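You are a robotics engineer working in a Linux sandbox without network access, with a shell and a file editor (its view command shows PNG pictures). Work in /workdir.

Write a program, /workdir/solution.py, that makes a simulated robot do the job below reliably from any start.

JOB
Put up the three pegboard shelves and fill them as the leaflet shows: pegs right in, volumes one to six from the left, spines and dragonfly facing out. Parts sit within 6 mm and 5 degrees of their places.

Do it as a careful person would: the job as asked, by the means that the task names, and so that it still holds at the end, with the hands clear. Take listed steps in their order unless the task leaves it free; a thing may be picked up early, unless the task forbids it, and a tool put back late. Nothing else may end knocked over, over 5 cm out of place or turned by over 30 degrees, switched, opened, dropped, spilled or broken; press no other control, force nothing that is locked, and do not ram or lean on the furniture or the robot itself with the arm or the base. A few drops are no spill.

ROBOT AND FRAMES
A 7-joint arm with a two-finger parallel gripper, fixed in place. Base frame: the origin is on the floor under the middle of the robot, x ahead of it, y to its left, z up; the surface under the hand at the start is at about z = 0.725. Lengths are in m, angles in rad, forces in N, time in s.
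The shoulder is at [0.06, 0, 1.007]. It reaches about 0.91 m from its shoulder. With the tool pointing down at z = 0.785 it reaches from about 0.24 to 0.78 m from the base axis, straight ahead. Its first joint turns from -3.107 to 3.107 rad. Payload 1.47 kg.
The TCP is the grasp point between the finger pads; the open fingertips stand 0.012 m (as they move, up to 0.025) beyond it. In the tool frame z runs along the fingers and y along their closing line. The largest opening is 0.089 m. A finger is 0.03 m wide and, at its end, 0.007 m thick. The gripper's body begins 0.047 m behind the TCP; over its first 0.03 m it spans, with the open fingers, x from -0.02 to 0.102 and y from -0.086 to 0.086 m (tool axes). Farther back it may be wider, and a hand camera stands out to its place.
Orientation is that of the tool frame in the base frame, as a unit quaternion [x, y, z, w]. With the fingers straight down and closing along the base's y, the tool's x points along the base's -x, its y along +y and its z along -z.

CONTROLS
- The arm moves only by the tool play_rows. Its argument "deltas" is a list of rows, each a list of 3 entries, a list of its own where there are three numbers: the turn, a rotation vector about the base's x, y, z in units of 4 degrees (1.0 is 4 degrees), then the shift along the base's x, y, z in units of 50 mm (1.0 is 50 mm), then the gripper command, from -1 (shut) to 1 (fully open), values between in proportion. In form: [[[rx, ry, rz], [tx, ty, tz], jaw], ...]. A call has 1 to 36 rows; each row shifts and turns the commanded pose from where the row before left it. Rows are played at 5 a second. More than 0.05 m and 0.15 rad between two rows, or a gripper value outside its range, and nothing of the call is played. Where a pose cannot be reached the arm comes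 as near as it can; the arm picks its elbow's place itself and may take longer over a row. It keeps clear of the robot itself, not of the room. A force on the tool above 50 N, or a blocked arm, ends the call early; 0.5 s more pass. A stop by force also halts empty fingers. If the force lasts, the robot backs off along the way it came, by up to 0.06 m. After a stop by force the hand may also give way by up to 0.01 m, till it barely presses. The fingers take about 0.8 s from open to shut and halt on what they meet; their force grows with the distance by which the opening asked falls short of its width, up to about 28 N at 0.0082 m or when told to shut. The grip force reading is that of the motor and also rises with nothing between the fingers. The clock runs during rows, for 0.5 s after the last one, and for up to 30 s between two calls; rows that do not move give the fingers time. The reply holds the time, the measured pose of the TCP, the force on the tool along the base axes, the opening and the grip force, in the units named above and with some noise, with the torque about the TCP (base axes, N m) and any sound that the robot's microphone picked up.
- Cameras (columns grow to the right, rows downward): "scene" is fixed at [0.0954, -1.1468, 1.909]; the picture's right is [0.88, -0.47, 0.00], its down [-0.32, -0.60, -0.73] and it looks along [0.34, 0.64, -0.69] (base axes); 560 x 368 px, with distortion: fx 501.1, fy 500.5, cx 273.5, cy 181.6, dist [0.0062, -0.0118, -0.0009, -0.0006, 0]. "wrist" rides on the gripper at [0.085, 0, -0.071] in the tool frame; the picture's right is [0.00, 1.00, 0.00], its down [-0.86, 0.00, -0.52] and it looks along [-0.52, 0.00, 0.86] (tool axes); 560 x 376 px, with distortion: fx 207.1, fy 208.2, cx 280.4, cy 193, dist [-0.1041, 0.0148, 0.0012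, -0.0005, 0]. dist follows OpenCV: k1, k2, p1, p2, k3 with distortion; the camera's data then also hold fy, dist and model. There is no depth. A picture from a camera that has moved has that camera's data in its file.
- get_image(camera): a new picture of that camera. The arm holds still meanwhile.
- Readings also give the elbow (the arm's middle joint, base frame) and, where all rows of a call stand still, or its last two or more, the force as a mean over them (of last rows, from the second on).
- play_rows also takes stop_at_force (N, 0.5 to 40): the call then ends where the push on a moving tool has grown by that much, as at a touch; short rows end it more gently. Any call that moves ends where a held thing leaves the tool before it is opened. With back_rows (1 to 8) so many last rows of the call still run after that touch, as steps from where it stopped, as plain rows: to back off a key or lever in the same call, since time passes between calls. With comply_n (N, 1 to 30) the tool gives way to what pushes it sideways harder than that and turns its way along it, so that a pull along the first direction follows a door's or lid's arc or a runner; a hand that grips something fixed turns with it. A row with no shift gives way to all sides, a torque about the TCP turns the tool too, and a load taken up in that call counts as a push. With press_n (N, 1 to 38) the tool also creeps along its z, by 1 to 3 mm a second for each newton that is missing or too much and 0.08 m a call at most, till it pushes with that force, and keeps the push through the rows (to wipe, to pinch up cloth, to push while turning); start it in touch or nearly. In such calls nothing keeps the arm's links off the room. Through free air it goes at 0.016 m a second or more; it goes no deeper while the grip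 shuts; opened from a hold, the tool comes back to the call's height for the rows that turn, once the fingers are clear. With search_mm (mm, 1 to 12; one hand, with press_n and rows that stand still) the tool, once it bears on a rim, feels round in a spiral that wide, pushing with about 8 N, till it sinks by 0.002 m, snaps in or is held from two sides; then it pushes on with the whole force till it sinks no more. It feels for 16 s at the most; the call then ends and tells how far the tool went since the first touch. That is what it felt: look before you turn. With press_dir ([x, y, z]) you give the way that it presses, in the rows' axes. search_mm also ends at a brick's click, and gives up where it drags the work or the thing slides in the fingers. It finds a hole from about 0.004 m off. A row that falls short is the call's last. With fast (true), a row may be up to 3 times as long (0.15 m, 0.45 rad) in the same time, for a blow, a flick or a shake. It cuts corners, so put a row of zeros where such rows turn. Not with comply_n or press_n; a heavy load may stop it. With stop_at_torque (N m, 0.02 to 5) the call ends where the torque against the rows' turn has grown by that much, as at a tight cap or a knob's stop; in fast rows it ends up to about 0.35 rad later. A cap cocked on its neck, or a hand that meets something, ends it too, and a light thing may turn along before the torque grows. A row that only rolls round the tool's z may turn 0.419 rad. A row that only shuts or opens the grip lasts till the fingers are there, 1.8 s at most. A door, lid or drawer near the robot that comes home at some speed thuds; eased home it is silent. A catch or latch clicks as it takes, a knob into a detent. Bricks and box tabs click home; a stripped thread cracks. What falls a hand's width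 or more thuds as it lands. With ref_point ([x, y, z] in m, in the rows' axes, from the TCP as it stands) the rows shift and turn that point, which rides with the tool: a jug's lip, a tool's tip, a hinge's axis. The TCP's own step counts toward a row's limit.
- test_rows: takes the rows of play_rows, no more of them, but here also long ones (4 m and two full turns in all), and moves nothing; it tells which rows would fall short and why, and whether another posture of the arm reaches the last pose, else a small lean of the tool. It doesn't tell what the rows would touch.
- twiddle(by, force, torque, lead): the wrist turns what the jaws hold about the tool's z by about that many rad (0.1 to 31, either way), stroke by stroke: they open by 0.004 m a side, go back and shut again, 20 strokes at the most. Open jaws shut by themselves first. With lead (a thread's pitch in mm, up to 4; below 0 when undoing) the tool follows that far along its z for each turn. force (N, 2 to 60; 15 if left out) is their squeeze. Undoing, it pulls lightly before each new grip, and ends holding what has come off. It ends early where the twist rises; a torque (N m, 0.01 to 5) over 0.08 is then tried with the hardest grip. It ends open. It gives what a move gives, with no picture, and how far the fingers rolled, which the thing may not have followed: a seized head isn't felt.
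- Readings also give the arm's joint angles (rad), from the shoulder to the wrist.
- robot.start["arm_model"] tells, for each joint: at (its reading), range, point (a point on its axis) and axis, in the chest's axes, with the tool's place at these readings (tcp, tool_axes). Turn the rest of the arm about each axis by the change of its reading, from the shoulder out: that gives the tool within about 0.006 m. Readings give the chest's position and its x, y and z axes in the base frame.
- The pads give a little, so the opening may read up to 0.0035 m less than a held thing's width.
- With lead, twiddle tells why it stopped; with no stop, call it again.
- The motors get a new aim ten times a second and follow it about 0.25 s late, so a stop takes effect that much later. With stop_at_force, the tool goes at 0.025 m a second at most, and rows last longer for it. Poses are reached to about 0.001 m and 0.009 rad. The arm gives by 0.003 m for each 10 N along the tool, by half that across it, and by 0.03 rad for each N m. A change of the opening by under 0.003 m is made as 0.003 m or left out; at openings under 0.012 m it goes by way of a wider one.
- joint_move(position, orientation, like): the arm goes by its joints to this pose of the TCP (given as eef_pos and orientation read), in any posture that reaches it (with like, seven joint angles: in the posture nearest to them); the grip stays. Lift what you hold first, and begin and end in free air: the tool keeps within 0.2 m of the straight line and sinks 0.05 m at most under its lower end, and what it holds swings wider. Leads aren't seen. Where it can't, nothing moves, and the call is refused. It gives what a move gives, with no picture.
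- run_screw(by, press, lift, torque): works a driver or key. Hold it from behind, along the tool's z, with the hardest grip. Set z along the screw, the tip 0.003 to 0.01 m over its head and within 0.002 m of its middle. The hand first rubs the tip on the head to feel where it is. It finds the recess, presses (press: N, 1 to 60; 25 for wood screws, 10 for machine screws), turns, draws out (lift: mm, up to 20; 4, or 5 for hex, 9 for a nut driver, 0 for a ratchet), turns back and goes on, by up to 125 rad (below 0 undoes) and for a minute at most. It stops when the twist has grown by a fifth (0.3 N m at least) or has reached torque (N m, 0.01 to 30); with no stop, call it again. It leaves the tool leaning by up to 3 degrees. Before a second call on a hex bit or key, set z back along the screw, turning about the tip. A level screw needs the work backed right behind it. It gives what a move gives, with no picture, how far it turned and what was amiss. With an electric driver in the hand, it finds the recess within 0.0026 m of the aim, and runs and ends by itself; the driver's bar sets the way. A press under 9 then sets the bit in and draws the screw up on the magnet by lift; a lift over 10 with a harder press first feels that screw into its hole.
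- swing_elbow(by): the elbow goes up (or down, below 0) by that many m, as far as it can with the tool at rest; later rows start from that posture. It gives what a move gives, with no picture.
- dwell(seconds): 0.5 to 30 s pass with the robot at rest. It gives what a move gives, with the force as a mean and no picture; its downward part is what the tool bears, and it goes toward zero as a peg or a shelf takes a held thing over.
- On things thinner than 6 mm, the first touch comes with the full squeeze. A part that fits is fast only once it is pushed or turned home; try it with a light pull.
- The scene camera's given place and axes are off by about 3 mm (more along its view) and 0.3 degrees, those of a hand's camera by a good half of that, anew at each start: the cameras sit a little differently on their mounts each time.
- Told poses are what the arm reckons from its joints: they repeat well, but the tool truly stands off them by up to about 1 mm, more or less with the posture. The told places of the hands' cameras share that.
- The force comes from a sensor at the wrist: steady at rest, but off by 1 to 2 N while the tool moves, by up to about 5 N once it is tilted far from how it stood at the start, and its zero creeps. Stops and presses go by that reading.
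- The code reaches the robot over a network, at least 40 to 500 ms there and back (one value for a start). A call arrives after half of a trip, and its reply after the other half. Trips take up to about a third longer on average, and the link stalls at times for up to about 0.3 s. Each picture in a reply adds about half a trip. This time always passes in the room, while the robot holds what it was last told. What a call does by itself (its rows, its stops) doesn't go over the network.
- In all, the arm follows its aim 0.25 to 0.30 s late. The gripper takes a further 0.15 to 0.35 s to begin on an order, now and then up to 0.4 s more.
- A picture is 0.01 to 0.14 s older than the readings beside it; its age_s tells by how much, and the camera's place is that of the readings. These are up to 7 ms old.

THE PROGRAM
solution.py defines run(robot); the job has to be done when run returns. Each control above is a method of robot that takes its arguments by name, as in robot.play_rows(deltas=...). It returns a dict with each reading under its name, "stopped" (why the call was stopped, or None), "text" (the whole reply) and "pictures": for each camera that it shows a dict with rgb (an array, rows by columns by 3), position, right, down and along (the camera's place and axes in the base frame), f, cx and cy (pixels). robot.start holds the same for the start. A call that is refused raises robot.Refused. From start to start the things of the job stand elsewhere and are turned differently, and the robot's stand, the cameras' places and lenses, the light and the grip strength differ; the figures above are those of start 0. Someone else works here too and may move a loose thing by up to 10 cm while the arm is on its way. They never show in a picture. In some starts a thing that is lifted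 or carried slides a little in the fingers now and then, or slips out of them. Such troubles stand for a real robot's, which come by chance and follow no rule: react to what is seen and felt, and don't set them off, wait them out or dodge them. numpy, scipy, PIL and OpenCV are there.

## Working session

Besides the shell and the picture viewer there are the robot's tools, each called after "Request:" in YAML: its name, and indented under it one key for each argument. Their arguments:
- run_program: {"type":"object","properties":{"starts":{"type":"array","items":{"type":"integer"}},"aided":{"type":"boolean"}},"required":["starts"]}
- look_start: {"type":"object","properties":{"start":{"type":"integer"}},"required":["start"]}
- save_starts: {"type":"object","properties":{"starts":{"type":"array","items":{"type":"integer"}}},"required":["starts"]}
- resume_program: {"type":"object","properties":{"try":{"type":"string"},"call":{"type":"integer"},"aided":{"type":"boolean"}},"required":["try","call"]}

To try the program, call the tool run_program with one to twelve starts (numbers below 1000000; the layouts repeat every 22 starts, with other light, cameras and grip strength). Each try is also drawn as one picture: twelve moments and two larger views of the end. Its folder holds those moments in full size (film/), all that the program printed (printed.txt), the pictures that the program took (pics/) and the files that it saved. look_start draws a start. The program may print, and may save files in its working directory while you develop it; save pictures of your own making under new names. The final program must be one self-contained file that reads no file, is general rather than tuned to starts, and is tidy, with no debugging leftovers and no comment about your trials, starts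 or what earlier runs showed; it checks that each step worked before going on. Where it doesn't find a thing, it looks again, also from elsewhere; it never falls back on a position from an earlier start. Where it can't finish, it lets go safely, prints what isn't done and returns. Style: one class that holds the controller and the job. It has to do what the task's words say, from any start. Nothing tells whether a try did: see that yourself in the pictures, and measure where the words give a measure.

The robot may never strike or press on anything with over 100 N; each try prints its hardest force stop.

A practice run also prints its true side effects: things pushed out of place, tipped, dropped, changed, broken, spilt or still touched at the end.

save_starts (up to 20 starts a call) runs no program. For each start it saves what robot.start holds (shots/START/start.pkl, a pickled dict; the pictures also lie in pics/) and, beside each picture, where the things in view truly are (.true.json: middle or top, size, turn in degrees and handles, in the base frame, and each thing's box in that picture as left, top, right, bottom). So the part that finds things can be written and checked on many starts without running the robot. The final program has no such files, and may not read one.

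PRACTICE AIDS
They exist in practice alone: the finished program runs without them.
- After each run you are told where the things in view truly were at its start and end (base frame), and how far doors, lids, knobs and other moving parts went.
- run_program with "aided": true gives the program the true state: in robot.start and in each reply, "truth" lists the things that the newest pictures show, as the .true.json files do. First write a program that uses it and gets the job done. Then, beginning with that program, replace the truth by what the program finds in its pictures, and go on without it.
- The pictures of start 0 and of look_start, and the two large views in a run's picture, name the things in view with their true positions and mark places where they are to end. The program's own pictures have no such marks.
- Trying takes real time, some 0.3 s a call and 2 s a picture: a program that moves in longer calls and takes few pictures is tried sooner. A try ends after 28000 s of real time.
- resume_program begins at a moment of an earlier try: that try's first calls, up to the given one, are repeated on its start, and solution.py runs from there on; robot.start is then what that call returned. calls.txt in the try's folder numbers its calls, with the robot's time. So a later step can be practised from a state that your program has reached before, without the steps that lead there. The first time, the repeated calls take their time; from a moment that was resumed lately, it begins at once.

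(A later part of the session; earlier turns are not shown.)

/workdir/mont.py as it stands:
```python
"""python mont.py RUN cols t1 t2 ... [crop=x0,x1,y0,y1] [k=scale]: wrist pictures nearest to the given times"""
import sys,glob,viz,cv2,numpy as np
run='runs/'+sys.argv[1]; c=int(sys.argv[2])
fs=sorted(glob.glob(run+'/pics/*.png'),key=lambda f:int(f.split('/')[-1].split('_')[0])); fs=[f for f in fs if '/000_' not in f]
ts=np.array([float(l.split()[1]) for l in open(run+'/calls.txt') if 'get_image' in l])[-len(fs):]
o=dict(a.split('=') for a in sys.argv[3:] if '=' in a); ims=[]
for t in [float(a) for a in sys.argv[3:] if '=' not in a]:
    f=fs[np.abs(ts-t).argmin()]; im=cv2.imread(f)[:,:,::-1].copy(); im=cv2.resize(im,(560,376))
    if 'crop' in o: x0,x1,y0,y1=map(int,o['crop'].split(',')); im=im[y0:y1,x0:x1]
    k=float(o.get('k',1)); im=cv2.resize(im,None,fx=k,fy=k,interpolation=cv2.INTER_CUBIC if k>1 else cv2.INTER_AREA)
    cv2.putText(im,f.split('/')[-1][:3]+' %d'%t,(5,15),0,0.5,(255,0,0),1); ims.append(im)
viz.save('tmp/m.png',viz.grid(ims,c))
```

```bash
cd /workdir && awk '$1+0>=2268 && $1+0<=2377' runs/032_start223/log.txt | grep -v refit | sed -E 's/\] \[[^]]*\] F/] F/; s/like \[[^]]*\]//; s/, / /g; s/stopped in row/stop/; s/the force on the tool//' | cut -c1-125 | grep -v "^ *2\(27\|29\|30\|32\)[0-9]\.[0-9] \(swing\|play [0-9]* {}\)" | tail -38; python mont.py 032_start223 2 2325 2348 2371 2376 crop=130,430,60,300 k=1.4
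```

```text
    2268.0 swing  off 0.01 [0.6305 -0.2232 0.9407] F [-1.2 -0.1 0.0] w 0.0 11.0 
2268.0 INSPECT right bookend [-30.    2.2   0.    0.   -0.    1.7] False 
    2279.0 play 25 {'stop_at_force': 13} [0.6717 -0.1883 0.856] F [-0.8 0.0 0.6] w 0.0 10.8 
    2280.2 play 1 {} [0.6702 -0.1878 0.8551] F [-1.0 -0.1 0.4] w 0.0 11.0 
    2284.2 play 15 {'stop_at_force': 12} [0.7111 -0.1901 0.8557] F [-4.6 -1.1 0.7] w 0.0 11.1 
2284.2 pushed right bookend [-1.8 -1.9  0.4 -0.1  0.1 -0.2]
    2285.6 play 1 {} [0.698 -0.1876 0.8562] F [-1.1 -0.2 0.2] w 0.0 11.2 
    2287.7 play 5 {} [0.5774 -0.1875 0.9344] F [-1.5 0.0 0.0] w 0.0 11.2 
2297.0 INSPECT right bookend [-3.9 -2.1  0.  -0.  -0.  -0.4] False 
    2308.3 play 25 {'stop_at_force': 13} [0.6969 -0.1933 0.856] F [-0.9 -0.3 -0.5] w 0.0 11.0 
    2311.7 play 6 {'stop_at_force': 12} [0.7118 -0.1937 0.8552] F [-4.1 -1.3 0.6] w 0.0 11.3 
2311.7 pushed right bookend [-1.1 -1.2 -0.1  0.2  0.1 -0.2]
    2312.8 play 1 {} [0.6995 -0.1922 0.8556] F [-1.5 -0.2 0.0] w 0.0 11.5 
    2315.0 play 5 {} [0.6036 -0.1929 0.9353] F [-0.8 -0.2 0.3] w 0.0 10.7 
    2318.2 swing  off 0.03 [0.6404 -0.1258 1.1531] F [-1.2 -0.5 1.0] w 0.0 11.5 
2325.3 INSPECT right bookend [-3.4 -2.4  0.   0.  -0.  -0.1] False 
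    2334.7 play 25 {'stop_at_force': 13} [0.698 -0.1925 0.8553] F [-0.9 -0.4 0.3] w 0.0 11.3 
    2336.9 play 6 {'stop_at_force': 12} [0.7121 -0.1936 0.8549] F [-3.9 -0.6 0.5] w 0.0 11.0 
2336.9 pushed right bookend [-0.8 -0.8 -0.4 -0.1  0.2 -0.3]
    2338.1 play 1 {} [0.6995 -0.1926 0.855] F [-0.9 0.0 0.3] w 0.0 11.0 
    2340.2 play 5 {} [0.6048 -0.1929 0.9352] F [-0.9 -0.3 0.3] w 0.0 11.2 
    2342.5 swing  off 0.02 [0.6187 -0.2027 0.8555] F [-0.9 -0.3 0.3] w 0.0 11.5 
    2344.8 swing  off 0.04 [0.6594 -0.1609 0.94] F [-0.9 -0.1 0.4] w 0.0 11.8 
    2348.8 play 8 {} [0.6597 -0.2239 0.942] F [-0.8 -0.3 0.1] w 0.0 11.8 
2348.8 INSPECT right bookend [-2.9 -5.3  0.   0.  -0.   3.5] False 
    2353.9 play 16 {} [0.6497 -0.2736 0.9299] F [-0.8 0.0 0.5] w 0.0 11.4 
    2359.8 play 25 {'stop_at_force': 13} [0.7395 -0.2493 0.8532] F [-0.8 -0.2 0.3] w 0.0 11.0 
    2361.0 play 1 {} [0.7396 -0.2487 0.8516] F [-1.0 -0.2 0.5] w 0.0 11.3 
    2364.2 play 7 {'stop_at_force': 12} [0.7383 -0.2311 0.8512] F [-0.9 -0.3 0.3] w 0.0 11.4 
2364.2 pushed right bookend [-0.7  0.7 -0.1  0.2 -0.1 -0. ]
    2365.3 play 1 {} [0.7384 -0.2454 0.8513] F [-1.0 0.1 0.0] w 0.0 11.4 
    2368.1 play 5 {} [0.6505 -0.2734 0.9315] F [-1.0 -0.5 0.2] w 0.0 11.2 
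    2372.3 play 16 {} [0.6574 -0.1575 0.9415] F [-1.0 0.0 0.3] w 0.0 11.4 
    2376.0 play 8 {} [0.6566 -0.2236 0.9411] F [-0.7 -0.3 0.1] w 0.0 11.5 
2376.0 TROUBLE the right bookend does not stand where it was left 
```

View /workdir/tmp/m.png

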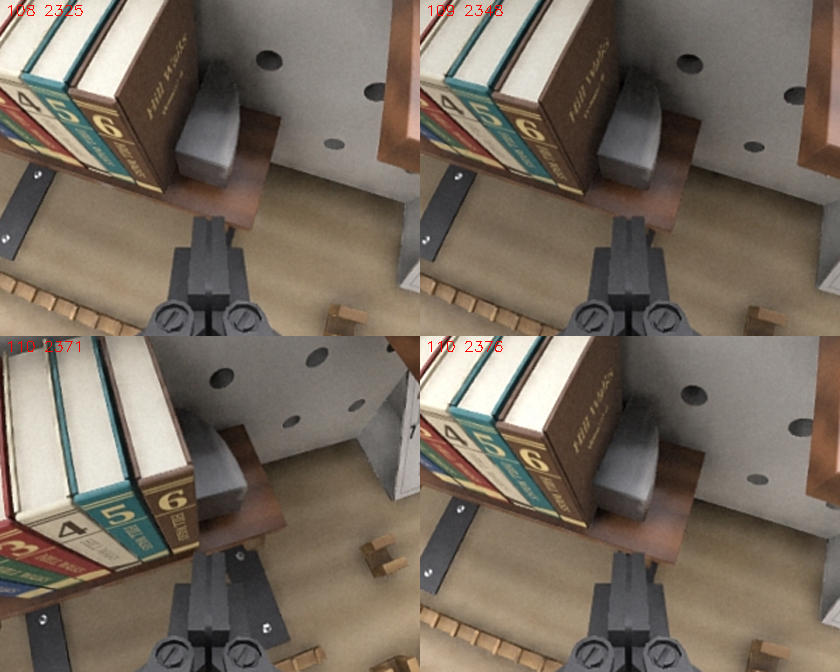

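```bash
cd /workdir && wc -l src/*.py
```

```text
   510 src/a_head.py
   366 src/b_init.py
   201 src/c_vision.py
   132 src/d_search.py
   222 src/d_seek.py
   111 src/e_survey.py
   340 src/f_plan.py
   278 src/f_slide.py
   145 src/g_check.py
   255 src/h_handle.py
   196 src/j_job.py
    39 src/y_dev.py
     5 src/z_tail.py
  2800 total
```

```bash
cd /workdir && cat src/a_head.py src/b_init.py
```

```text
"""Puts up three pegboard shelves and fills them as the leaflet shows.

Everything is found with the wrist camera by fitting edge models of the parts.
Motions are planned against a world of boxes, and each step is checked by eye
or by touch before the next one begins.

A pose is a 4x4 matrix. A box is a pose whose last row holds its half sizes.
A part's own frame lies at its middle and matches the pegboard's frame when
the part is in its place: x into the pegboard, y to the left, z up.
"""
import functools
import heapq
import itertools
from types import SimpleNamespace as Record

import cv2
import numpy as np
from scipy.optimize import linear_sum_assignment, linprog
from scipy.spatial.transform import Rotation

MM = 0.001
DEG = np.pi / 180
TABLE = 0.725
TABLE_EDGE = -0.618
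CELL = 0.002
VOXEL = 0.004
OPENING = 0.0889
CRUISE = 0.93
PAD = 0.009
LEVER = 0.3
SAG = 2 * DEG
WRIST = 0.275
EASY_REACH = 0.665
FULL_REACH = 0.72
ARM_MARGIN = 0.008
EX, EY, EZ = np.eye(3)
AXES = EX, EY, EZ, -EX, -EY, -EZ


def unit(v):
    return v / (np.linalg.norm(v, axis=-1, keepdims=True) + 1e-12)


def shift(x=0.0, y=0.0, z=0.0):
    T = np.eye(4)
    T[:3, 3] = x if np.ndim(x) else (x, y, z)
    return T


def turn(rotvec):
    T = np.eye(4)
    T[:3, :3] = Rotation.from_rotvec(rotvec).as_matrix()
    return T


def inverse(T):
    out = np.eye(4)
    out[:3, :3] = T[:3, :3].T
    out[:3, 3] = -T[:3, :3].T @ T[:3, 3]
    return out


def twisted(T, twist):
    """The pose shifted by twist[:3] and turned about its origin by twist[3:]."""
    out = turn(twist[3:]) @ T
    out[:3, 3] = T[:3, 3] + twist[:3]
    return out


def twist_between(A, B):
    return np.r_[B[:3, 3] - A[:3, 3], Rotation.from_matrix(B[:3, :3] @ A[:3, :3].T).as_rotvec()]


def carried(T, points):
    return points @ T[:3, :3].T + T[:3, 3]


def heading(T):
    return np.arctan2(T[1, 0], T[0, 0])


def slant(tilt, yaw=0.0):
    """The tool leaning from straight down toward the yaw, camera on the far side."""
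    return turn(EZ * yaw) @ turn(-EY * tilt) @ np.diag([1.0, -1.0, -1.0, 1.0])


def attitude(down):
    """The least turn that makes a direction point down."""
    axis = np.cross(down, -EZ)
    return turn((unit(axis) if axis.any() else EX) * np.arccos(-unit(down)[2]))


def moved(T, x=0.0, y=0.0, z=0.0):
    return shift(x, y, z) @ T


def raised(T, height):
    """The pose, lifted to the height if it is lower."""
    return moved(T, z=max(0.0, height - T[2, 3]))


def boxes_mm(*spans):
    """Boxes from rows of x0, x1, y0, y1, z0, z1 in mm."""
    spans = np.array(spans, float).reshape(-1, 3, 2) * MM
    out = np.tile(np.eye(4), (len(spans), 1, 1))
    out[:, :3, 3] = spans.mean(2)
    out[:, 3, :3] = np.abs(np.diff(spans)[..., 0]) / 2
    return out


def posed(T, boxes):
    """The boxes carried to a pose, or to each of a stack of poses."""
    T = T[..., None, :, :]
    out = np.empty(np.broadcast_shapes(T.shape, boxes.shape))
    out[..., :3, :] = T[..., :3, :3] @ boxes[..., :3, :]
    out[..., :3, 3] += T[..., :3, 3]
    out[..., 3, :] = boxes[..., 3, :]
    return out


def corners(box):
    return carried(box, np.array(list(itertools.product((-1, 1), repeat=3))) * box[3, :3])


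def box_gaps(first, second, far=0.05):
    """For each box of second, its least distance from the boxes of first, up to far."""
    first = first.reshape(-1, 4, 4)
    offset = np.einsum('bji,abj->abi', second[:, :3, :3], first[:, None, :3, 3] - second[:, :3, 3])
    rough = np.linalg.norm(np.maximum(np.abs(offset) - second[:, 3, :3], 0), axis=2)
    a, b = np.nonzero(rough - np.linalg.norm(first[:, 3, :3], axis=1)[:, None] < far)
    t, ha, hb = offset[a, b], first[a, 3, :3], second[b, 3, :3]
    R = second[b, :3, :3].transpose(0, 2, 1) @ first[a, :3, :3]
    A = np.abs(R)
    along_b = np.abs(t) - hb - np.einsum('nij,nj->ni', A, ha)
    along_a = np.abs(np.einsum('nij,ni->nj', R, t)) - ha - np.einsum('nij,ni->nj', A, hb)
    u, v = [1, 2, 0], [2, 0, 1]
    across = (np.abs(t[:, v, None] * R[:, u] - t[:, u, None] * R[:, v])
              - hb[:, u, None] * A[:, v] - hb[:, v, None] * A[:, u]
              - ha[:, None, u] * A[:, :, v] - ha[:, None, v] * A[:, :, u])
    gap = np.where(A < 0.9999, across / np.sqrt(np.maximum(1 - R * R, 1e-6)), -1).max((1, 2), initial=-1)
    for along in (along_a, along_b):
        apart = np.linalg.norm(np.maximum(along, 0), axis=1)
        gap = np.maximum(gap, np.where(apart > 0, apart, along.max(1, initial=-1)))
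    out = np.full(len(second), far)
    np.minimum.at(out, b, gap)
    return out


def sight(eye, points, boxes):
    """What share of the way from the eye to each of the points is free of the boxes."""
    origin = np.einsum('bji,bj->bi', boxes[:, :3, :3], eye - boxes[:, :3, 3])[:, None]
    ray = (points - eye) @ boxes[:, :3, :3] + 1e-12
    reach = boxes[:, None, 3, :3] / np.abs(ray)
    enter, leave = (-origin / ray - reach).max(2), (-origin / ray + reach).min(2)
    return np.where((enter < leave) & (enter > 0), enter, 1).min(0, initial=1)


def edge(a, b, n1, n2, smooth=False, step=6.0):
    """Samples of an edge given in mm: point, direction, two face normals, smoothness."""
    a, b = np.array(a, float), np.array(b, float)
    count = max(1, int(round(np.linalg.norm(b - a) / step)))
    points = a + (np.arange(count)[:, None] + 0.5) / count * (b - a)
    return np.c_[points * MM, np.tile(np.r_[unit(b - a), n1, n2, smooth], (count, 1))]


def showing(edges, toward, least):
    """Which edge samples show from the given directions, and along which lines they then run."""
    first, second, smooth = (edges[:, 6:9] * toward).sum(1), (edges[:, 9:12] * toward).sum(1), edges[:, 12] > 0
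    contour = unit(np.cross(edges[:, 6:9] + edges[:, 9:12], toward))
    return (np.where(smooth, first * second < 0, np.maximum(first, second) > least),
            np.where(smooth[:, None], contour, edges[:, 3:6]))


def outline(points, normal, step=6.0):
    """Edge samples of a closed figure drawn on a face."""
    return np.vstack([edge(a, b, normal, normal, step=step) for a, b in zip(points, np.roll(points, -1, 0))])


def prism(profile, depth, step=6.0):
    """Edge samples of a profile (y, z; anticlockwise) drawn out along x."""
    ring = np.c_[np.zeros(len(profile)), profile]
    following = np.roll(ring, -1, 0)
    normals = unit(np.cross(following - ring, EX))
    end, parts = EX * depth / 2, []
    for a, b, n, before in zip(ring, following, normals, np.roll(normals, 1, 0)):
        parts.append(edge(a - end, a + end, n, before, n @ before > 0.9, step))
        parts += [edge(a + side * end, b + side * end, n, side * EX, step=step) for side in (-1, 1)]
    return np.vstack(parts)


def cuboid(x, y, z, step=6.0):
    return prism(np.array([(-y, -z), (y, -z), (y, z), (-y, z)]) / 2, x, step)


def lathe(profile, sides=24, step=4.0):
    """Edge samples of a profile (radius, z; from the foot up) turned about z."""
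    profile = np.array(profile, float)
    slopes = unit(np.diff(profile, axis=0))
    half, parts = np.pi / sides, []

    def at(angle, radius, z):
        return np.array([radius * np.cos(angle), radius * np.sin(angle), z])

    for angle, k in itertools.product(np.arange(sides) * 2 * half, range(1, len(slopes))):
        (dr0, dz0), (dr, dz) = slopes[k - 1], slopes[k]
        parts.append(edge(at(angle - half, *profile[k]), at(angle + half, *profile[k]),
                          at(angle, dz0, -dr0), at(angle, dz, -dr), dr0 * dr + dz0 * dz > 0.7, 20))
        if abs(dz) > 0.1:
            parts.append(edge(at(angle, *profile[k]), at(angle, *profile[k + 1]),
                              at(angle - half, dz, -dr), at(angle + half, dz, -dr), True, step))
    return np.vstack(parts)


def circle(radius, count):
    angles = np.arange(count) * 2 * np.pi / count
    return radius * np.c_[np.cos(angles), np.sin(angles)]


def grid_mm(xs, ys, zs):
    return np.array(list(itertools.product(xs, ys, zs)), float) * MM


def mark(xs, ys, zs, plain_zs, normal, contrast):
    """A print on a face: points on it, points beside it, the face's normal, and by how much the print is lighter."""
    return grid_mm(xs, ys, zs), grid_mm(xs, ys, plain_zs), normal, contrast


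def part_kind(size, edges, patches, top=None, yaws=(0,), slack=(6, 5), rest=None, height=None, marks=()):
    """A kind of part, given in mm and degrees.

    patches: surface points and their normal, by name, for colour checks.
    marks: the prints that tell which way round it is.
    top: height, length and width of the rectangle that it shows from above.
    yaws, slack: the turns to try at a spot, and the range of the fit from each.
    rest, height: its attitude and the height of its middle as it is handed out.
    """
    x, y, z = np.array(size) / 2
    return Record(half=np.array([x, y, z]) * MM, box=boxes_mm((-x, x, -y, y, -z, z)), edges=edges, patches=patches,
                  top=top and np.array(top) * MM, yaws=np.array(yaws) * DEG, slack=(slack[0] * MM, slack[1] * DEG),
                  rest=np.eye(4) if rest is None else rest, height=(height or z) * MM, marks=marks)


def board_kind(length, groove):
    notch = [(-11, -8), (-6, -3), (6, -3), (11, -8)]
    profile = [(y + dy, z) for y in (-groove, groove) for dy, z in notch]
    profile += [(length / 2, -8), (length / 2, 8), (-length / 2, 8), (-length / 2, -8)]
    return part_kind((105, length, 16), prism(np.array(profile, float), 105, 8),
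                     {'body': (grid_mm([-52], range(-60, 61, 15), [2]), -EX)}, top=(111, length, 16), yaws=(0, 180),
                     slack=(6, 2), rest=turn(-EZ * np.pi / 2) @ turn(EY * np.pi / 2), height=58.5)


def book_edges():
    """The covers, which are open at the fore-edge, and the three faces of the page block."""
    covers = cuboid(90, 22, 130, 8)
    parts = [covers[(covers[:, 0] < 0.0449) | (np.abs(covers[:, 4]) < 0.5)]]
    for s in (-1, 1):
        parts += [edge((-42.5, y, 63 * s), (43, y, 63 * s), s * EZ, s * EZ, step=5) for y in (-9, 9)]
        parts += [edge((-42.5, -8, 63 * s), (-42.5, 8, 63 * s), s * EZ, s * EZ, step=2.5),
                  edge((43, -8, 63 * s), (43, 8, 63 * s), s * EZ, EX, step=2),
                  edge((43, 9 * s, -63), (43, 9 * s, 63), EX, EX, step=8)]
    return np.vstack(parts)


QUARTER = np.linspace(0, np.pi / 2, 15)
CORE = grid_mm((-6, 0, 6), (-6, 0, 6), [0])
KINDS = {
    'peg': part_kind(
        (147, 19, 19), lathe([(0, -73.5), (7.3, -73.5), (9.5, -70), (9.5, 70), (7.3, 73.5), (0, 73.5)],
                             step=8)[:, [2, 0, 1, 5, 3, 4, 8, 6, 7, 11, 9, 10, 12]],
        {'body': (grid_mm(range(-60, 61, 15), [0], [0]), None)}, top=(21, 147, 19), slack=(6, 3), height=21),
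    'short board': board_kind(150, 40),
    'long board': board_kind(290, 120),
    'book': part_kind(
        (90, 22, 130),
        book_edges(),
        {'body': (grid_mm(range(-35, 36, 10), (-3, 3), [63]), EZ),
         'left': (grid_mm((-35, -20, 20, 35), [11], (-20, 0, 45, 55)), EY),
         'right': (grid_mm((-35, -20, 20, 35), [-11], (-20, 0, 45, 55)), -EY),
         'spine': (grid_mm([-45], (-4, 0, 4), range(-30, 56, 8)), -EX),
         'pages': (grid_mm([43], (-4, 0, 4), range(-30, 56, 8)), EX)}, top=(128, 86, 19),
        marks=(mark([-45], (-3, 0, 3), (32, 36, 40, 44, -52, -55, -58), (-32, -36, -40, -44, 52, 55, 58), -EX, 0.2),
               mark(range(-26, 27, 3), [-11], (28, 30, 32), (0, 42, 46), -EY, 0.12))),
    'bookend': part_kind(
        (48, 40, 80), prism(np.vstack([(-20, -40), np.c_[40 * np.cos(QUARTER) - 20, 80 * np.sin(QUARTER) - 40]]), 48, 5),
        {'body': (np.vstack([CORE * 2 - (0, 0.002, z) for z in (0, 0.02)]), None)},
        yaws=range(0, 360, 30), slack=(14, 17)),
    'frame': part_kind(
        (22, 68, 88),
        np.vstack([cuboid(22, 68, 88, 5),
                   outline([(-11, -27.5, -37.5), (-11, 27.5, -37.5), (-11, 27.5, 37.5), (-11, -27.5, 37.5)], -EX)]),
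        {'body': (grid_mm((-4, 4), range(-24, 25, 12), [44]), EZ)}, top=(88, 68, 22), yaws=(90, 270),
        marks=(mark([-11], (-14, -11, -8, 8, 11, 14), (2, 4, 8, 10), (-8, -6, 19, 21), -EX, -0.1),)),
    'vase': part_kind(
        (46, 46, 95), lathe([(0, -47.5), (16.5, -47.5), (22.7, -34), (23, -10), (10.7, 22), (10.7, 43), (11.5, 47),
                             (8, 47.5), (0, 0)]),
        {'body': (np.vstack([CORE * 2 - (0, 0, z) for z in (0.01, 0.025)]), None)}, slack=(16, 0)),
    'plant': part_kind(
        (49, 49, 80), lathe([(0, -40), (18.5, -40), (24.7, 10), (0, 10)]),
        {'body': (CORE * 2 - (0, 0, 0.025), None), 'leaves': (CORE + (0, 0, 0.028), None)}, slack=(16, 0)),
}


def grasp(point, tilt, yaw, width, cost):
    """A way to hold a part, given in mm and degrees: the tool's pose in the part's frame."""
    return Record(T=shift(np.array(point) * MM) @ slant(tilt * DEG, yaw * DEG), width=width * MM, cost=cost)


def lead(tilt):
    """How far, in mm, a finger's foremost corner stands ahead of the TCP."""
    return 24 * np.sin(tilt * DEG) + 15.5 * np.cos(tilt * DEG)


def board_grasps(offsets):
    """Holds by the front edge, with the fingers on the two faces."""
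    return [Record(T=shift(x * MM, y * MM) @ turn(EZ * yaw * DEG) @ turn(EY * np.pi / 2) @ turn(EZ * roll * DEG),
                   width=0.016, cost=abs(yaw) / 40 + abs(y) / 25 + cost)
            for x, cost in ((-23, 0), (-37, 1.5)) for y in offsets for yaw in (0, 15, -15, 30, -30) for roll in (90, -90)]


# The holds with which a part can be put in its place.
FINAL_GRASPS = {
    'peg': [grasp((-17, 0, 13), tilt, 0, 19, abs(tilt - 48) / 15) for tilt in (40, 48, 56)],
    'short board': board_grasps([0]),
    'long board': board_grasps([0, -20, 20, -40, 40]),
    'book': [grasp((-15 - lead(tilt), 0, z), tilt, 0, 22, abs(tilt - 25) / 40 + (z - 34) / 15)
             for tilt in (5, 18, 30, 45, 58) for z in (34, 46)],
    'bookend': [grasp((-17 * way, -1, z), tilt, 90 - 90 * way, 39, abs(tilt - 56) / 30 + (z + 6) / 15)
                for way in (1, -1) for tilt, z in ((45, -6), (56, -6), (68, -6), (45, 4), (56, 4), (68, 2), (75, 4))],
    'frame': [grasp((-5, 0, z), tilt, 0, 68, abs(tilt - 52) / 30 + z / 20) for tilt in (52, 62) for z in (2, 16)],
    'vase': [grasp((-4, 0, z), tilt, 0, 22, cost) for tilt, z, cost in ((50, 46, 0), (60, 42, 0.3), (72, 38, 0.8),
                                                                        (38, 48, 0.3))],
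    'plant': [grasp((-7, 0, z), tilt, 0, 48, cost) for tilt, z, cost in ((55, 0, 0), (65, -2, 0.3), (42, 2, 0.3))],
}
# Where else a part may be pinched: the fingers' closing line, the width along it, and the pads' middle with its cost.
PINCHES = {
    'peg': [(EY, 19, {(0, 0, 0): 0})],
    'short board': [(EZ, 16, {(0, 0, 0): 0, (-25, 0, 0): 0.5, (25, 0, 0): 0.5, (0, -50, 0): 1, (0, 50, 0): 1})],
    'long board': [(EZ, 16, {(x, y, 0): abs(y) / 25 + 0.3 for x in (-20, 20) for y in (-30, 0, 30)})],
    'book': [(EY, 22, {(x, 0, z): abs(x) / 50 + {0: 0, 42: 0.6, 65: 3}[abs(z)]
                       for x in (-26, 0, 26) for z in (-42, 0, 42, 65)})],
< truncated lines 341-585 >
...out."""
        room = np.minimum(q - self.limits[0], self.limits[1] - q)
        weakest = np.linalg.svd(self.jacobian(q)[1], compute_uv=False)[:, -1]
        return (6 * np.maximum(0.35 - room, 0).sum(1) + 40 * np.maximum(0.075 - weakest, 0)
                + 0.8 * np.maximum(np.abs(q[:, 2]) - 0.6, 0) + 2 * np.maximum(-0.9 - q[:, 1], 0))

    def arm_boxes(self, q):
        links = self.chain(q)
        return np.concatenate([posed(links[entry[0]], box) for entry, box in zip(ARM_LINKS, self.link_boxes)], 1)

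    # ------------------------------------------------------------------ motion

    def note(self, reply):
        self.T = shift(reply['eef_pos']) @ turn(Rotation.from_quat(reply['orientation']).as_rotvec())
        self.q = np.array(reply['joint angles'], float)
        self.force = np.array(reply['wrist_force'], float)  #D
        self.width = reply['gripper_width']
        self.stopped = reply['stopped']
        self.reply = reply  #D
        return reply

    def row(self, twist=np.zeros(6)):
        return [(twist[3:] / (4 * DEG)).tolist(), (twist[:3] / 0.05).tolist(), self.jaw]

    def play(self, rows, **options):
        self.note(self.robot.play_rows(deltas=rows, **options))
        self.log('play', len(rows), options)  #D
        return not self.stopped

    def glide(self, path, step=0.03, **options):
        """Goes through the tool poses without a halt; false if something stopped the move."""
        poses = self.swept([self.T, *path], step)
        rows = [self.row(twist_between(a, b)) for a, b in zip(poses, poses[1:])]
        return all(self.play(rows[k:k + 36], **options) for k in range(0, len(rows), 36))

    def move(self, *path, **options):
        """Goes from one tool pose to the next in straight lines; false if something stopped the move."""
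        return all(self.glide([goal], **options) for goal in path)

    def arrive(self, T, step=0.03):
        """Moves to a pose in free air and takes out what is left of the error."""
        def distance():
            return np.linalg.norm(twist_between(self.T, T) * (1, 1, 1, 0.1, 0.1, 0.1))

        if distance() > 0.003 and not self.move(T, step=step):
            return False
        return distance() < 0.001 or self.move(twisted(self.T, 0.7 * twist_between(self.T, T)))

    def set_jaws(self, width):
        jaw = float(np.clip(2 * width / OPENING - 1, -1, 1))
        if jaw != self.jaw:
            self.jaw = jaw
            self.play([self.row()])
            for _ in range(2):
                if width > 0 and abs(self.width - width) > 0.003:
                    self.play([self.row()] * 2)

    def swing(self, q):
        """A joint move to a posture; false if it was refused or stopped."""
        T = self.tool_of(q)[0]
        try:
            self.note(self.robot.joint_move(position=T[:3, 3].tolist(), like=q.tolist(),
                                            orientation=Rotation.from_matrix(T[:3, :3]).as_quat().tolist()))
        except self.robot.Refused:
            self.log('refused', q.round(2), T[:3, 3].round(3))  #D
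            return False
        self.log('swing', 'like', q.round(2), 'off', np.abs(q - self.q).max().round(2))  #D
        return not self.stopped

    def look(self):
        reply = self.robot.get_image(camera='wrist')
        self.truth = reply.get('truth')  #D
        self.audit()  #D
        return self.view_from(reply['pictures']['wrist'])

    # --------------------------------------------------------------- clearance

    def world(self, *left_out):
        """All boxes but those of the given things, each with its thing's name if that may be set aside."""
        things = [thing for thing in self.things if thing.T is not None and thing is not self.held
                  and not any(thing is other for other in left_out)]
        return Record(boxes=np.concatenate([self.fixed] + [posed(thing.T, thing.shape.box) for thing in things]),
                      owners=[None] * len(self.fixed)
                      + [thing.name if thing.movable and thing.name not in self.stuck else None for thing in things])

    def inland(self, points):
        """How far points lie inside the table's front edge."""
        return carried(inverse(self.board), points)[..., 0] - TABLE_EDGE

    @staticmethod
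    def swept(path, step=0.015):
        poses = [path[0]]
        for start, goal in zip(path, path[1:]):
            way = twist_between(start, goal)
            count = int(max(np.linalg.norm(way[:3]), np.linalg.norm(way[3:]) * LEVER) / step) + 1
            poses += [twisted(start, way * (k + 1) / count) for k in range(count)]
        return np.array(poses)

    @staticmethod
    def judge(boxes, world, need=0.0):
        """What the boxes would touch (None stands for anything fixed), and a cost for near misses."""
        gaps = box_gaps(boxes, world.boxes, np.max(need) + 0.015) - need
        return {world.owners[k] for k in np.nonzero(gaps < 0)[0]}, float((1 - np.maximum(gaps, 0) / 0.015).sum())

    def hand_clash(self, path, width, world):
        hand = hand_boxes(width)
        hand[:, 3, :3] += HAND_MARGINS[:, None]
        return self.judge(posed(self.swept(path), hand), world)

    def airborne(self):
        """The hand and its load as boxes in the tool frame."""
        load = [posed(self.held.grip, self.held.shape.box)] if self.held else []
        return np.concatenate([hand_boxes(self.width)] + load)

    def follow(self, q, path):
        """The postures that rows along a path lead through, for a stack of first postures."""
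        trail, fine = [], np.ones(len(q), bool)
        for T in self.swept(path, 0.03):
            before = q
            q, there = self.solve(T, q, 4)
            fine &= there & (np.abs(q - before).max(1) < 0.4)
            trail.append(q)
            if not fine.any():
                break
        return np.stack(trail, 1), fine

    def trail_cost(self, trail, world):
        touched, near = self.judge(self.arm_boxes(trail), world, ARM_MARGIN)
        return touched, self.strain(trail).max() + 0.3 * near

    def postures(self, path, world, draws=40):
        """Postures at a path's first pose from which rows can follow it, as (blockers, cost, posture)."""
        key = max(path, key=lambda T: np.linalg.norm(carried(T, -0.25 * EZ) - self.points[1]))
        place = next(k for k, T in enumerate(path) if T is key)
        seeds = self.random.uniform([-0.7, -0.3, -0.5, 0.7, -2.9, -1.2, -2.5], [0.7, 0.8, 0.5, 2.0, 2.9, 2.0, 2.5],
                                    (draws, 7))
        seeds[::4, 4] *= 0.2
        seeds[:, 0] += np.arctan2(*(carried(key, -0.2 * EZ) - self.points[0])[1::-1])
        q, there = self.solve(key, np.vstack([self.q, self.planned, seeds]), 30)
        if not there.any():
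            return []
        trail, fine = self.follow(q[there], path[place::-1])
        if not fine.any():
            return []
        trail, fine = self.follow(trail[fine, -1], path)
        trail, found = trail[fine], []
        for each in trail:
            touched, cost = self.trail_cost(each, world)
            if None not in touched:
                found.append((touched, cost + 0.1 * np.abs(each[0] - self.q).sum(), each[0]))
        return sorted(found, key=lambda entry: 10 * len(entry[0]) + entry[1])

    @staticmethod
    def leeway(boxes, world, wanted):
        """The clearance to keep from each box of the world: as wanted, or less where the boxes are nearer already."""
        gaps = box_gaps(boxes, world.boxes)
        return np.minimum(wanted, np.minimum(0.7 * gaps, gaps - 0.001))

    def joint_line_clear(self, a, b, world, needs):
        line = np.linspace(a, b, int(np.abs(b - a).max() / 0.05) + 2)
        tools = self.tool_of(line)
        return not (self.held and self.inland(tools[:, :3, 3]).min() < needs.inland
                    or self.judge(posed(tools, self.airborne()), world, needs.hand)[0]
                    or self.judge(self.arm_boxes(line), world, needs.arm)[0])

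    def joint_route(self, goal, world):
        """Postures that lead to the goal by clear straight lines in joint space, with a load over the table; or None."""
        ends = np.array([self.q, goal])
        needs = Record(hand=self.leeway(posed(self.tool_of(ends), self.airborne()), world, 0.025),
                       arm=self.leeway(self.arm_boxes(ends), world, 2 * ARM_MARGIN),
                       inland=self.held and self.inland(self.tool_of(ends)[:, :3, 3]).min(initial=0.18) - 0.03)
        if self.joint_line_clear(*ends, world, needs):
            return [goal]
        for count in (1,) * 40 + (2,) * 80:
            share = np.linspace(0, 1, count + 2)[1:-1, None] if count == 1 else np.array([[0.1], [0.9]])
            vias = ends[0] + share * (ends[1] - ends[0]) + self.random.normal(0, 0.2, (count, 7))
            vias[:, 1] -= self.random.uniform(0.1, 0.8)
            vias[:, 3] += self.random.uniform(-0.4, 0.4)
            route = [self.q, *np.clip(vias, self.limits[0] + 0.15, self.limits[1] - 0.15), goal]
            if self.strain(np.array(route[1:-1])).max() < 3 and all(
                    self.joint_line_clear(a, b, world, needs) for a, b in zip(route, route[1:])):
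                return route[1:]
        return None

    def next_leg(self, goal):
        """As much of the joint line to the goal as keeps the tool near its own straight line."""
        for share in (1, 0.7, 0.5, 0.35, 0.25):
            end = self.q + share * (goal - self.q)
            places = self.tool_of(np.linspace(self.q, end, 15))[:, :3, 3]
            if (np.linalg.norm(places - np.linspace(places[0], places[-1], 15), axis=1).max() < 0.14
                    and places[:, 2].min() > places[[0, -1], 2].min() - 0.035):
                break
        return end

    def travel(self, goal, world):
        """Goes to a posture by joint moves, with a new route wherever the arm takes up another posture than asked."""
        route = self.joint_route(goal, world)
        for _ in range(20):
            if not route:
                return route is not None
            leg = self.next_leg(route[0])
            if not self.swing(leg):
                break
            if np.abs(self.q - leg).max() > 0.3:
                route = self.joint_route(goal, world)
            elif np.allclose(leg, route[0]):
                route = route[1:]
        return False

    def rows_cost(self, path, world):
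        """What it costs the arm to follow a path by rows from its present posture; infinite if it cannot."""
        trail, fine = self.follow(self.q[None], [self.T] + path)
        touched, cost = self.trail_cost(trail[0], world) if fine[0] else (True, 0)
        return np.inf if touched else cost

    def routes(self, A, B, boxes, world):
        """The arcs round the shoulder on which boxes on the tool get clear from one pose to another, lowest first."""
        centre = shift(*self.points[0, :2])
        bearings = [np.arctan2(*(T[:2, 3] - centre[:2, 3])[::-1]) for T in (A, B)]
        start, end = (turn(-EZ * bearing) @ inverse(centre) @ T for bearing, T in zip(bearings, (A, B)))
        ways = [twist_between(start, end)]
        angle = np.linalg.norm(ways[0][3:])
        if angle > 1.8:
            ways.append(np.r_[ways[0][:3], ways[0][3:] * (1 - 2 * np.pi / angle)])
        need = self.leeway(posed(np.array([A, B]), boxes), world, 0.03)
        count = 2 if np.linalg.norm(twist_between(A, B) * (1, 1, 1, LEVER, LEVER, LEVER)) < 0.15 else 8
        for (up, inward), way in itertools.product(DETOURS, ways):
            shares = np.arange(1, count + 1) / count
            route = [centre @ turn(EZ * np.interp(share, (0, 1), bearings))
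                     @ moved(twisted(start, way * share), -inward * bump, 0, up * bump)
                     for share, bump in zip(shares, np.minimum(1, 4 * np.minimum(shares, 1 - shares)))]
            if not self.judge(posed(self.swept([A] + route, 0.025), boxes), world, need)[0]:
                yield route

    def go_by_rows(self, path, around, limit):
        """Goes to a path's first pose by rows, if that is clear and leaves the arm fit for the rest."""
        world, best = self.world(), None
        for route in itertools.islice(self.routes(self.T, path[0], self.airborne(), world), 5):
            cost = max(self.rows_cost(route, world), self.rows_cost(route + path, around))
            if cost < limit:
                best, limit = route, cost - 0.5
                if cost < 1:
                    break
        if best is None:
            return False
        arrived = self.glide(best, 0.032 if self.held else 0.042)
        self.check_load()
        return arrived and self.rows_cost(path, around) < limit + 2.5

    def go_by_joints(self, path, around):
        """Goes to a path's first pose by joint moves, trying one sort of posture after another."""
        tried = []
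        for touched, cost, q in self.postures(path, around, 160):
            if touched or len(tried) > 3 or any(np.abs(q - other).max() < 0.5 for other in tried):
                continue
            tried.append(q)
            arrived = self.travel(q, self.world())
            self.check_load()
            if arrived and self.rows_cost(path, around) < cost + 1.5:
                return True
        return False

    def rise(self, height):
        """Lifts the tool, and draws it in where the arm would be too stretched; false if it cannot."""
        world, inward = self.world(), unit((self.points[1] - self.T[:3, 3]) * (1, 1, 0))
        need = np.minimum(self.leeway(posed(self.T, self.airborne()), world, 0.0), -0.002)
        for way in (EZ, unit(EZ + 0.5 * inward), unit(EZ + 1.5 * inward), inward):
            goal = moved(self.T, way * height)
            if (not self.judge(posed(self.swept([self.T, goal])[1:], self.airborne()), world, need)[0]
                    and self.rows_cost([goal], world) < 8):
                return self.move(goal, step=0.02)
        return False

    def go_to_start(self, path, thing=None):
        """Brings the tool to a path's first pose, in a posture from which rows can follow the path with the thing.

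        A load goes by rows if it can. Joint moves need more room, so where refused they begin and end higher up.
        """
        around, inward = self.world(thing), unit((self.points[1] - path[0][:3, 3]) * (1, 1, 0))
        if self.go_by_rows(path, around, 7 if self.held else 1) or self.go_by_joints(path, around):
            return
        for height, back in ((0.06, 0.02), (0.1, 0.08), (0.16, 0.02), (0.2, 0.1)):
            entry = [moved(path[0], height * EZ + back * inward)] + path
            if self.T[2, 3] < TABLE + 0.4:
                self.rise(0.06)
                self.check_load()
            if self.go_by_rows(path, around, 4):
                return
            if self.go_by_joints(entry, around) and self.move(path[0]):
                return
        self.check_load()
        raise RuntimeError('the arm found no way there')
```

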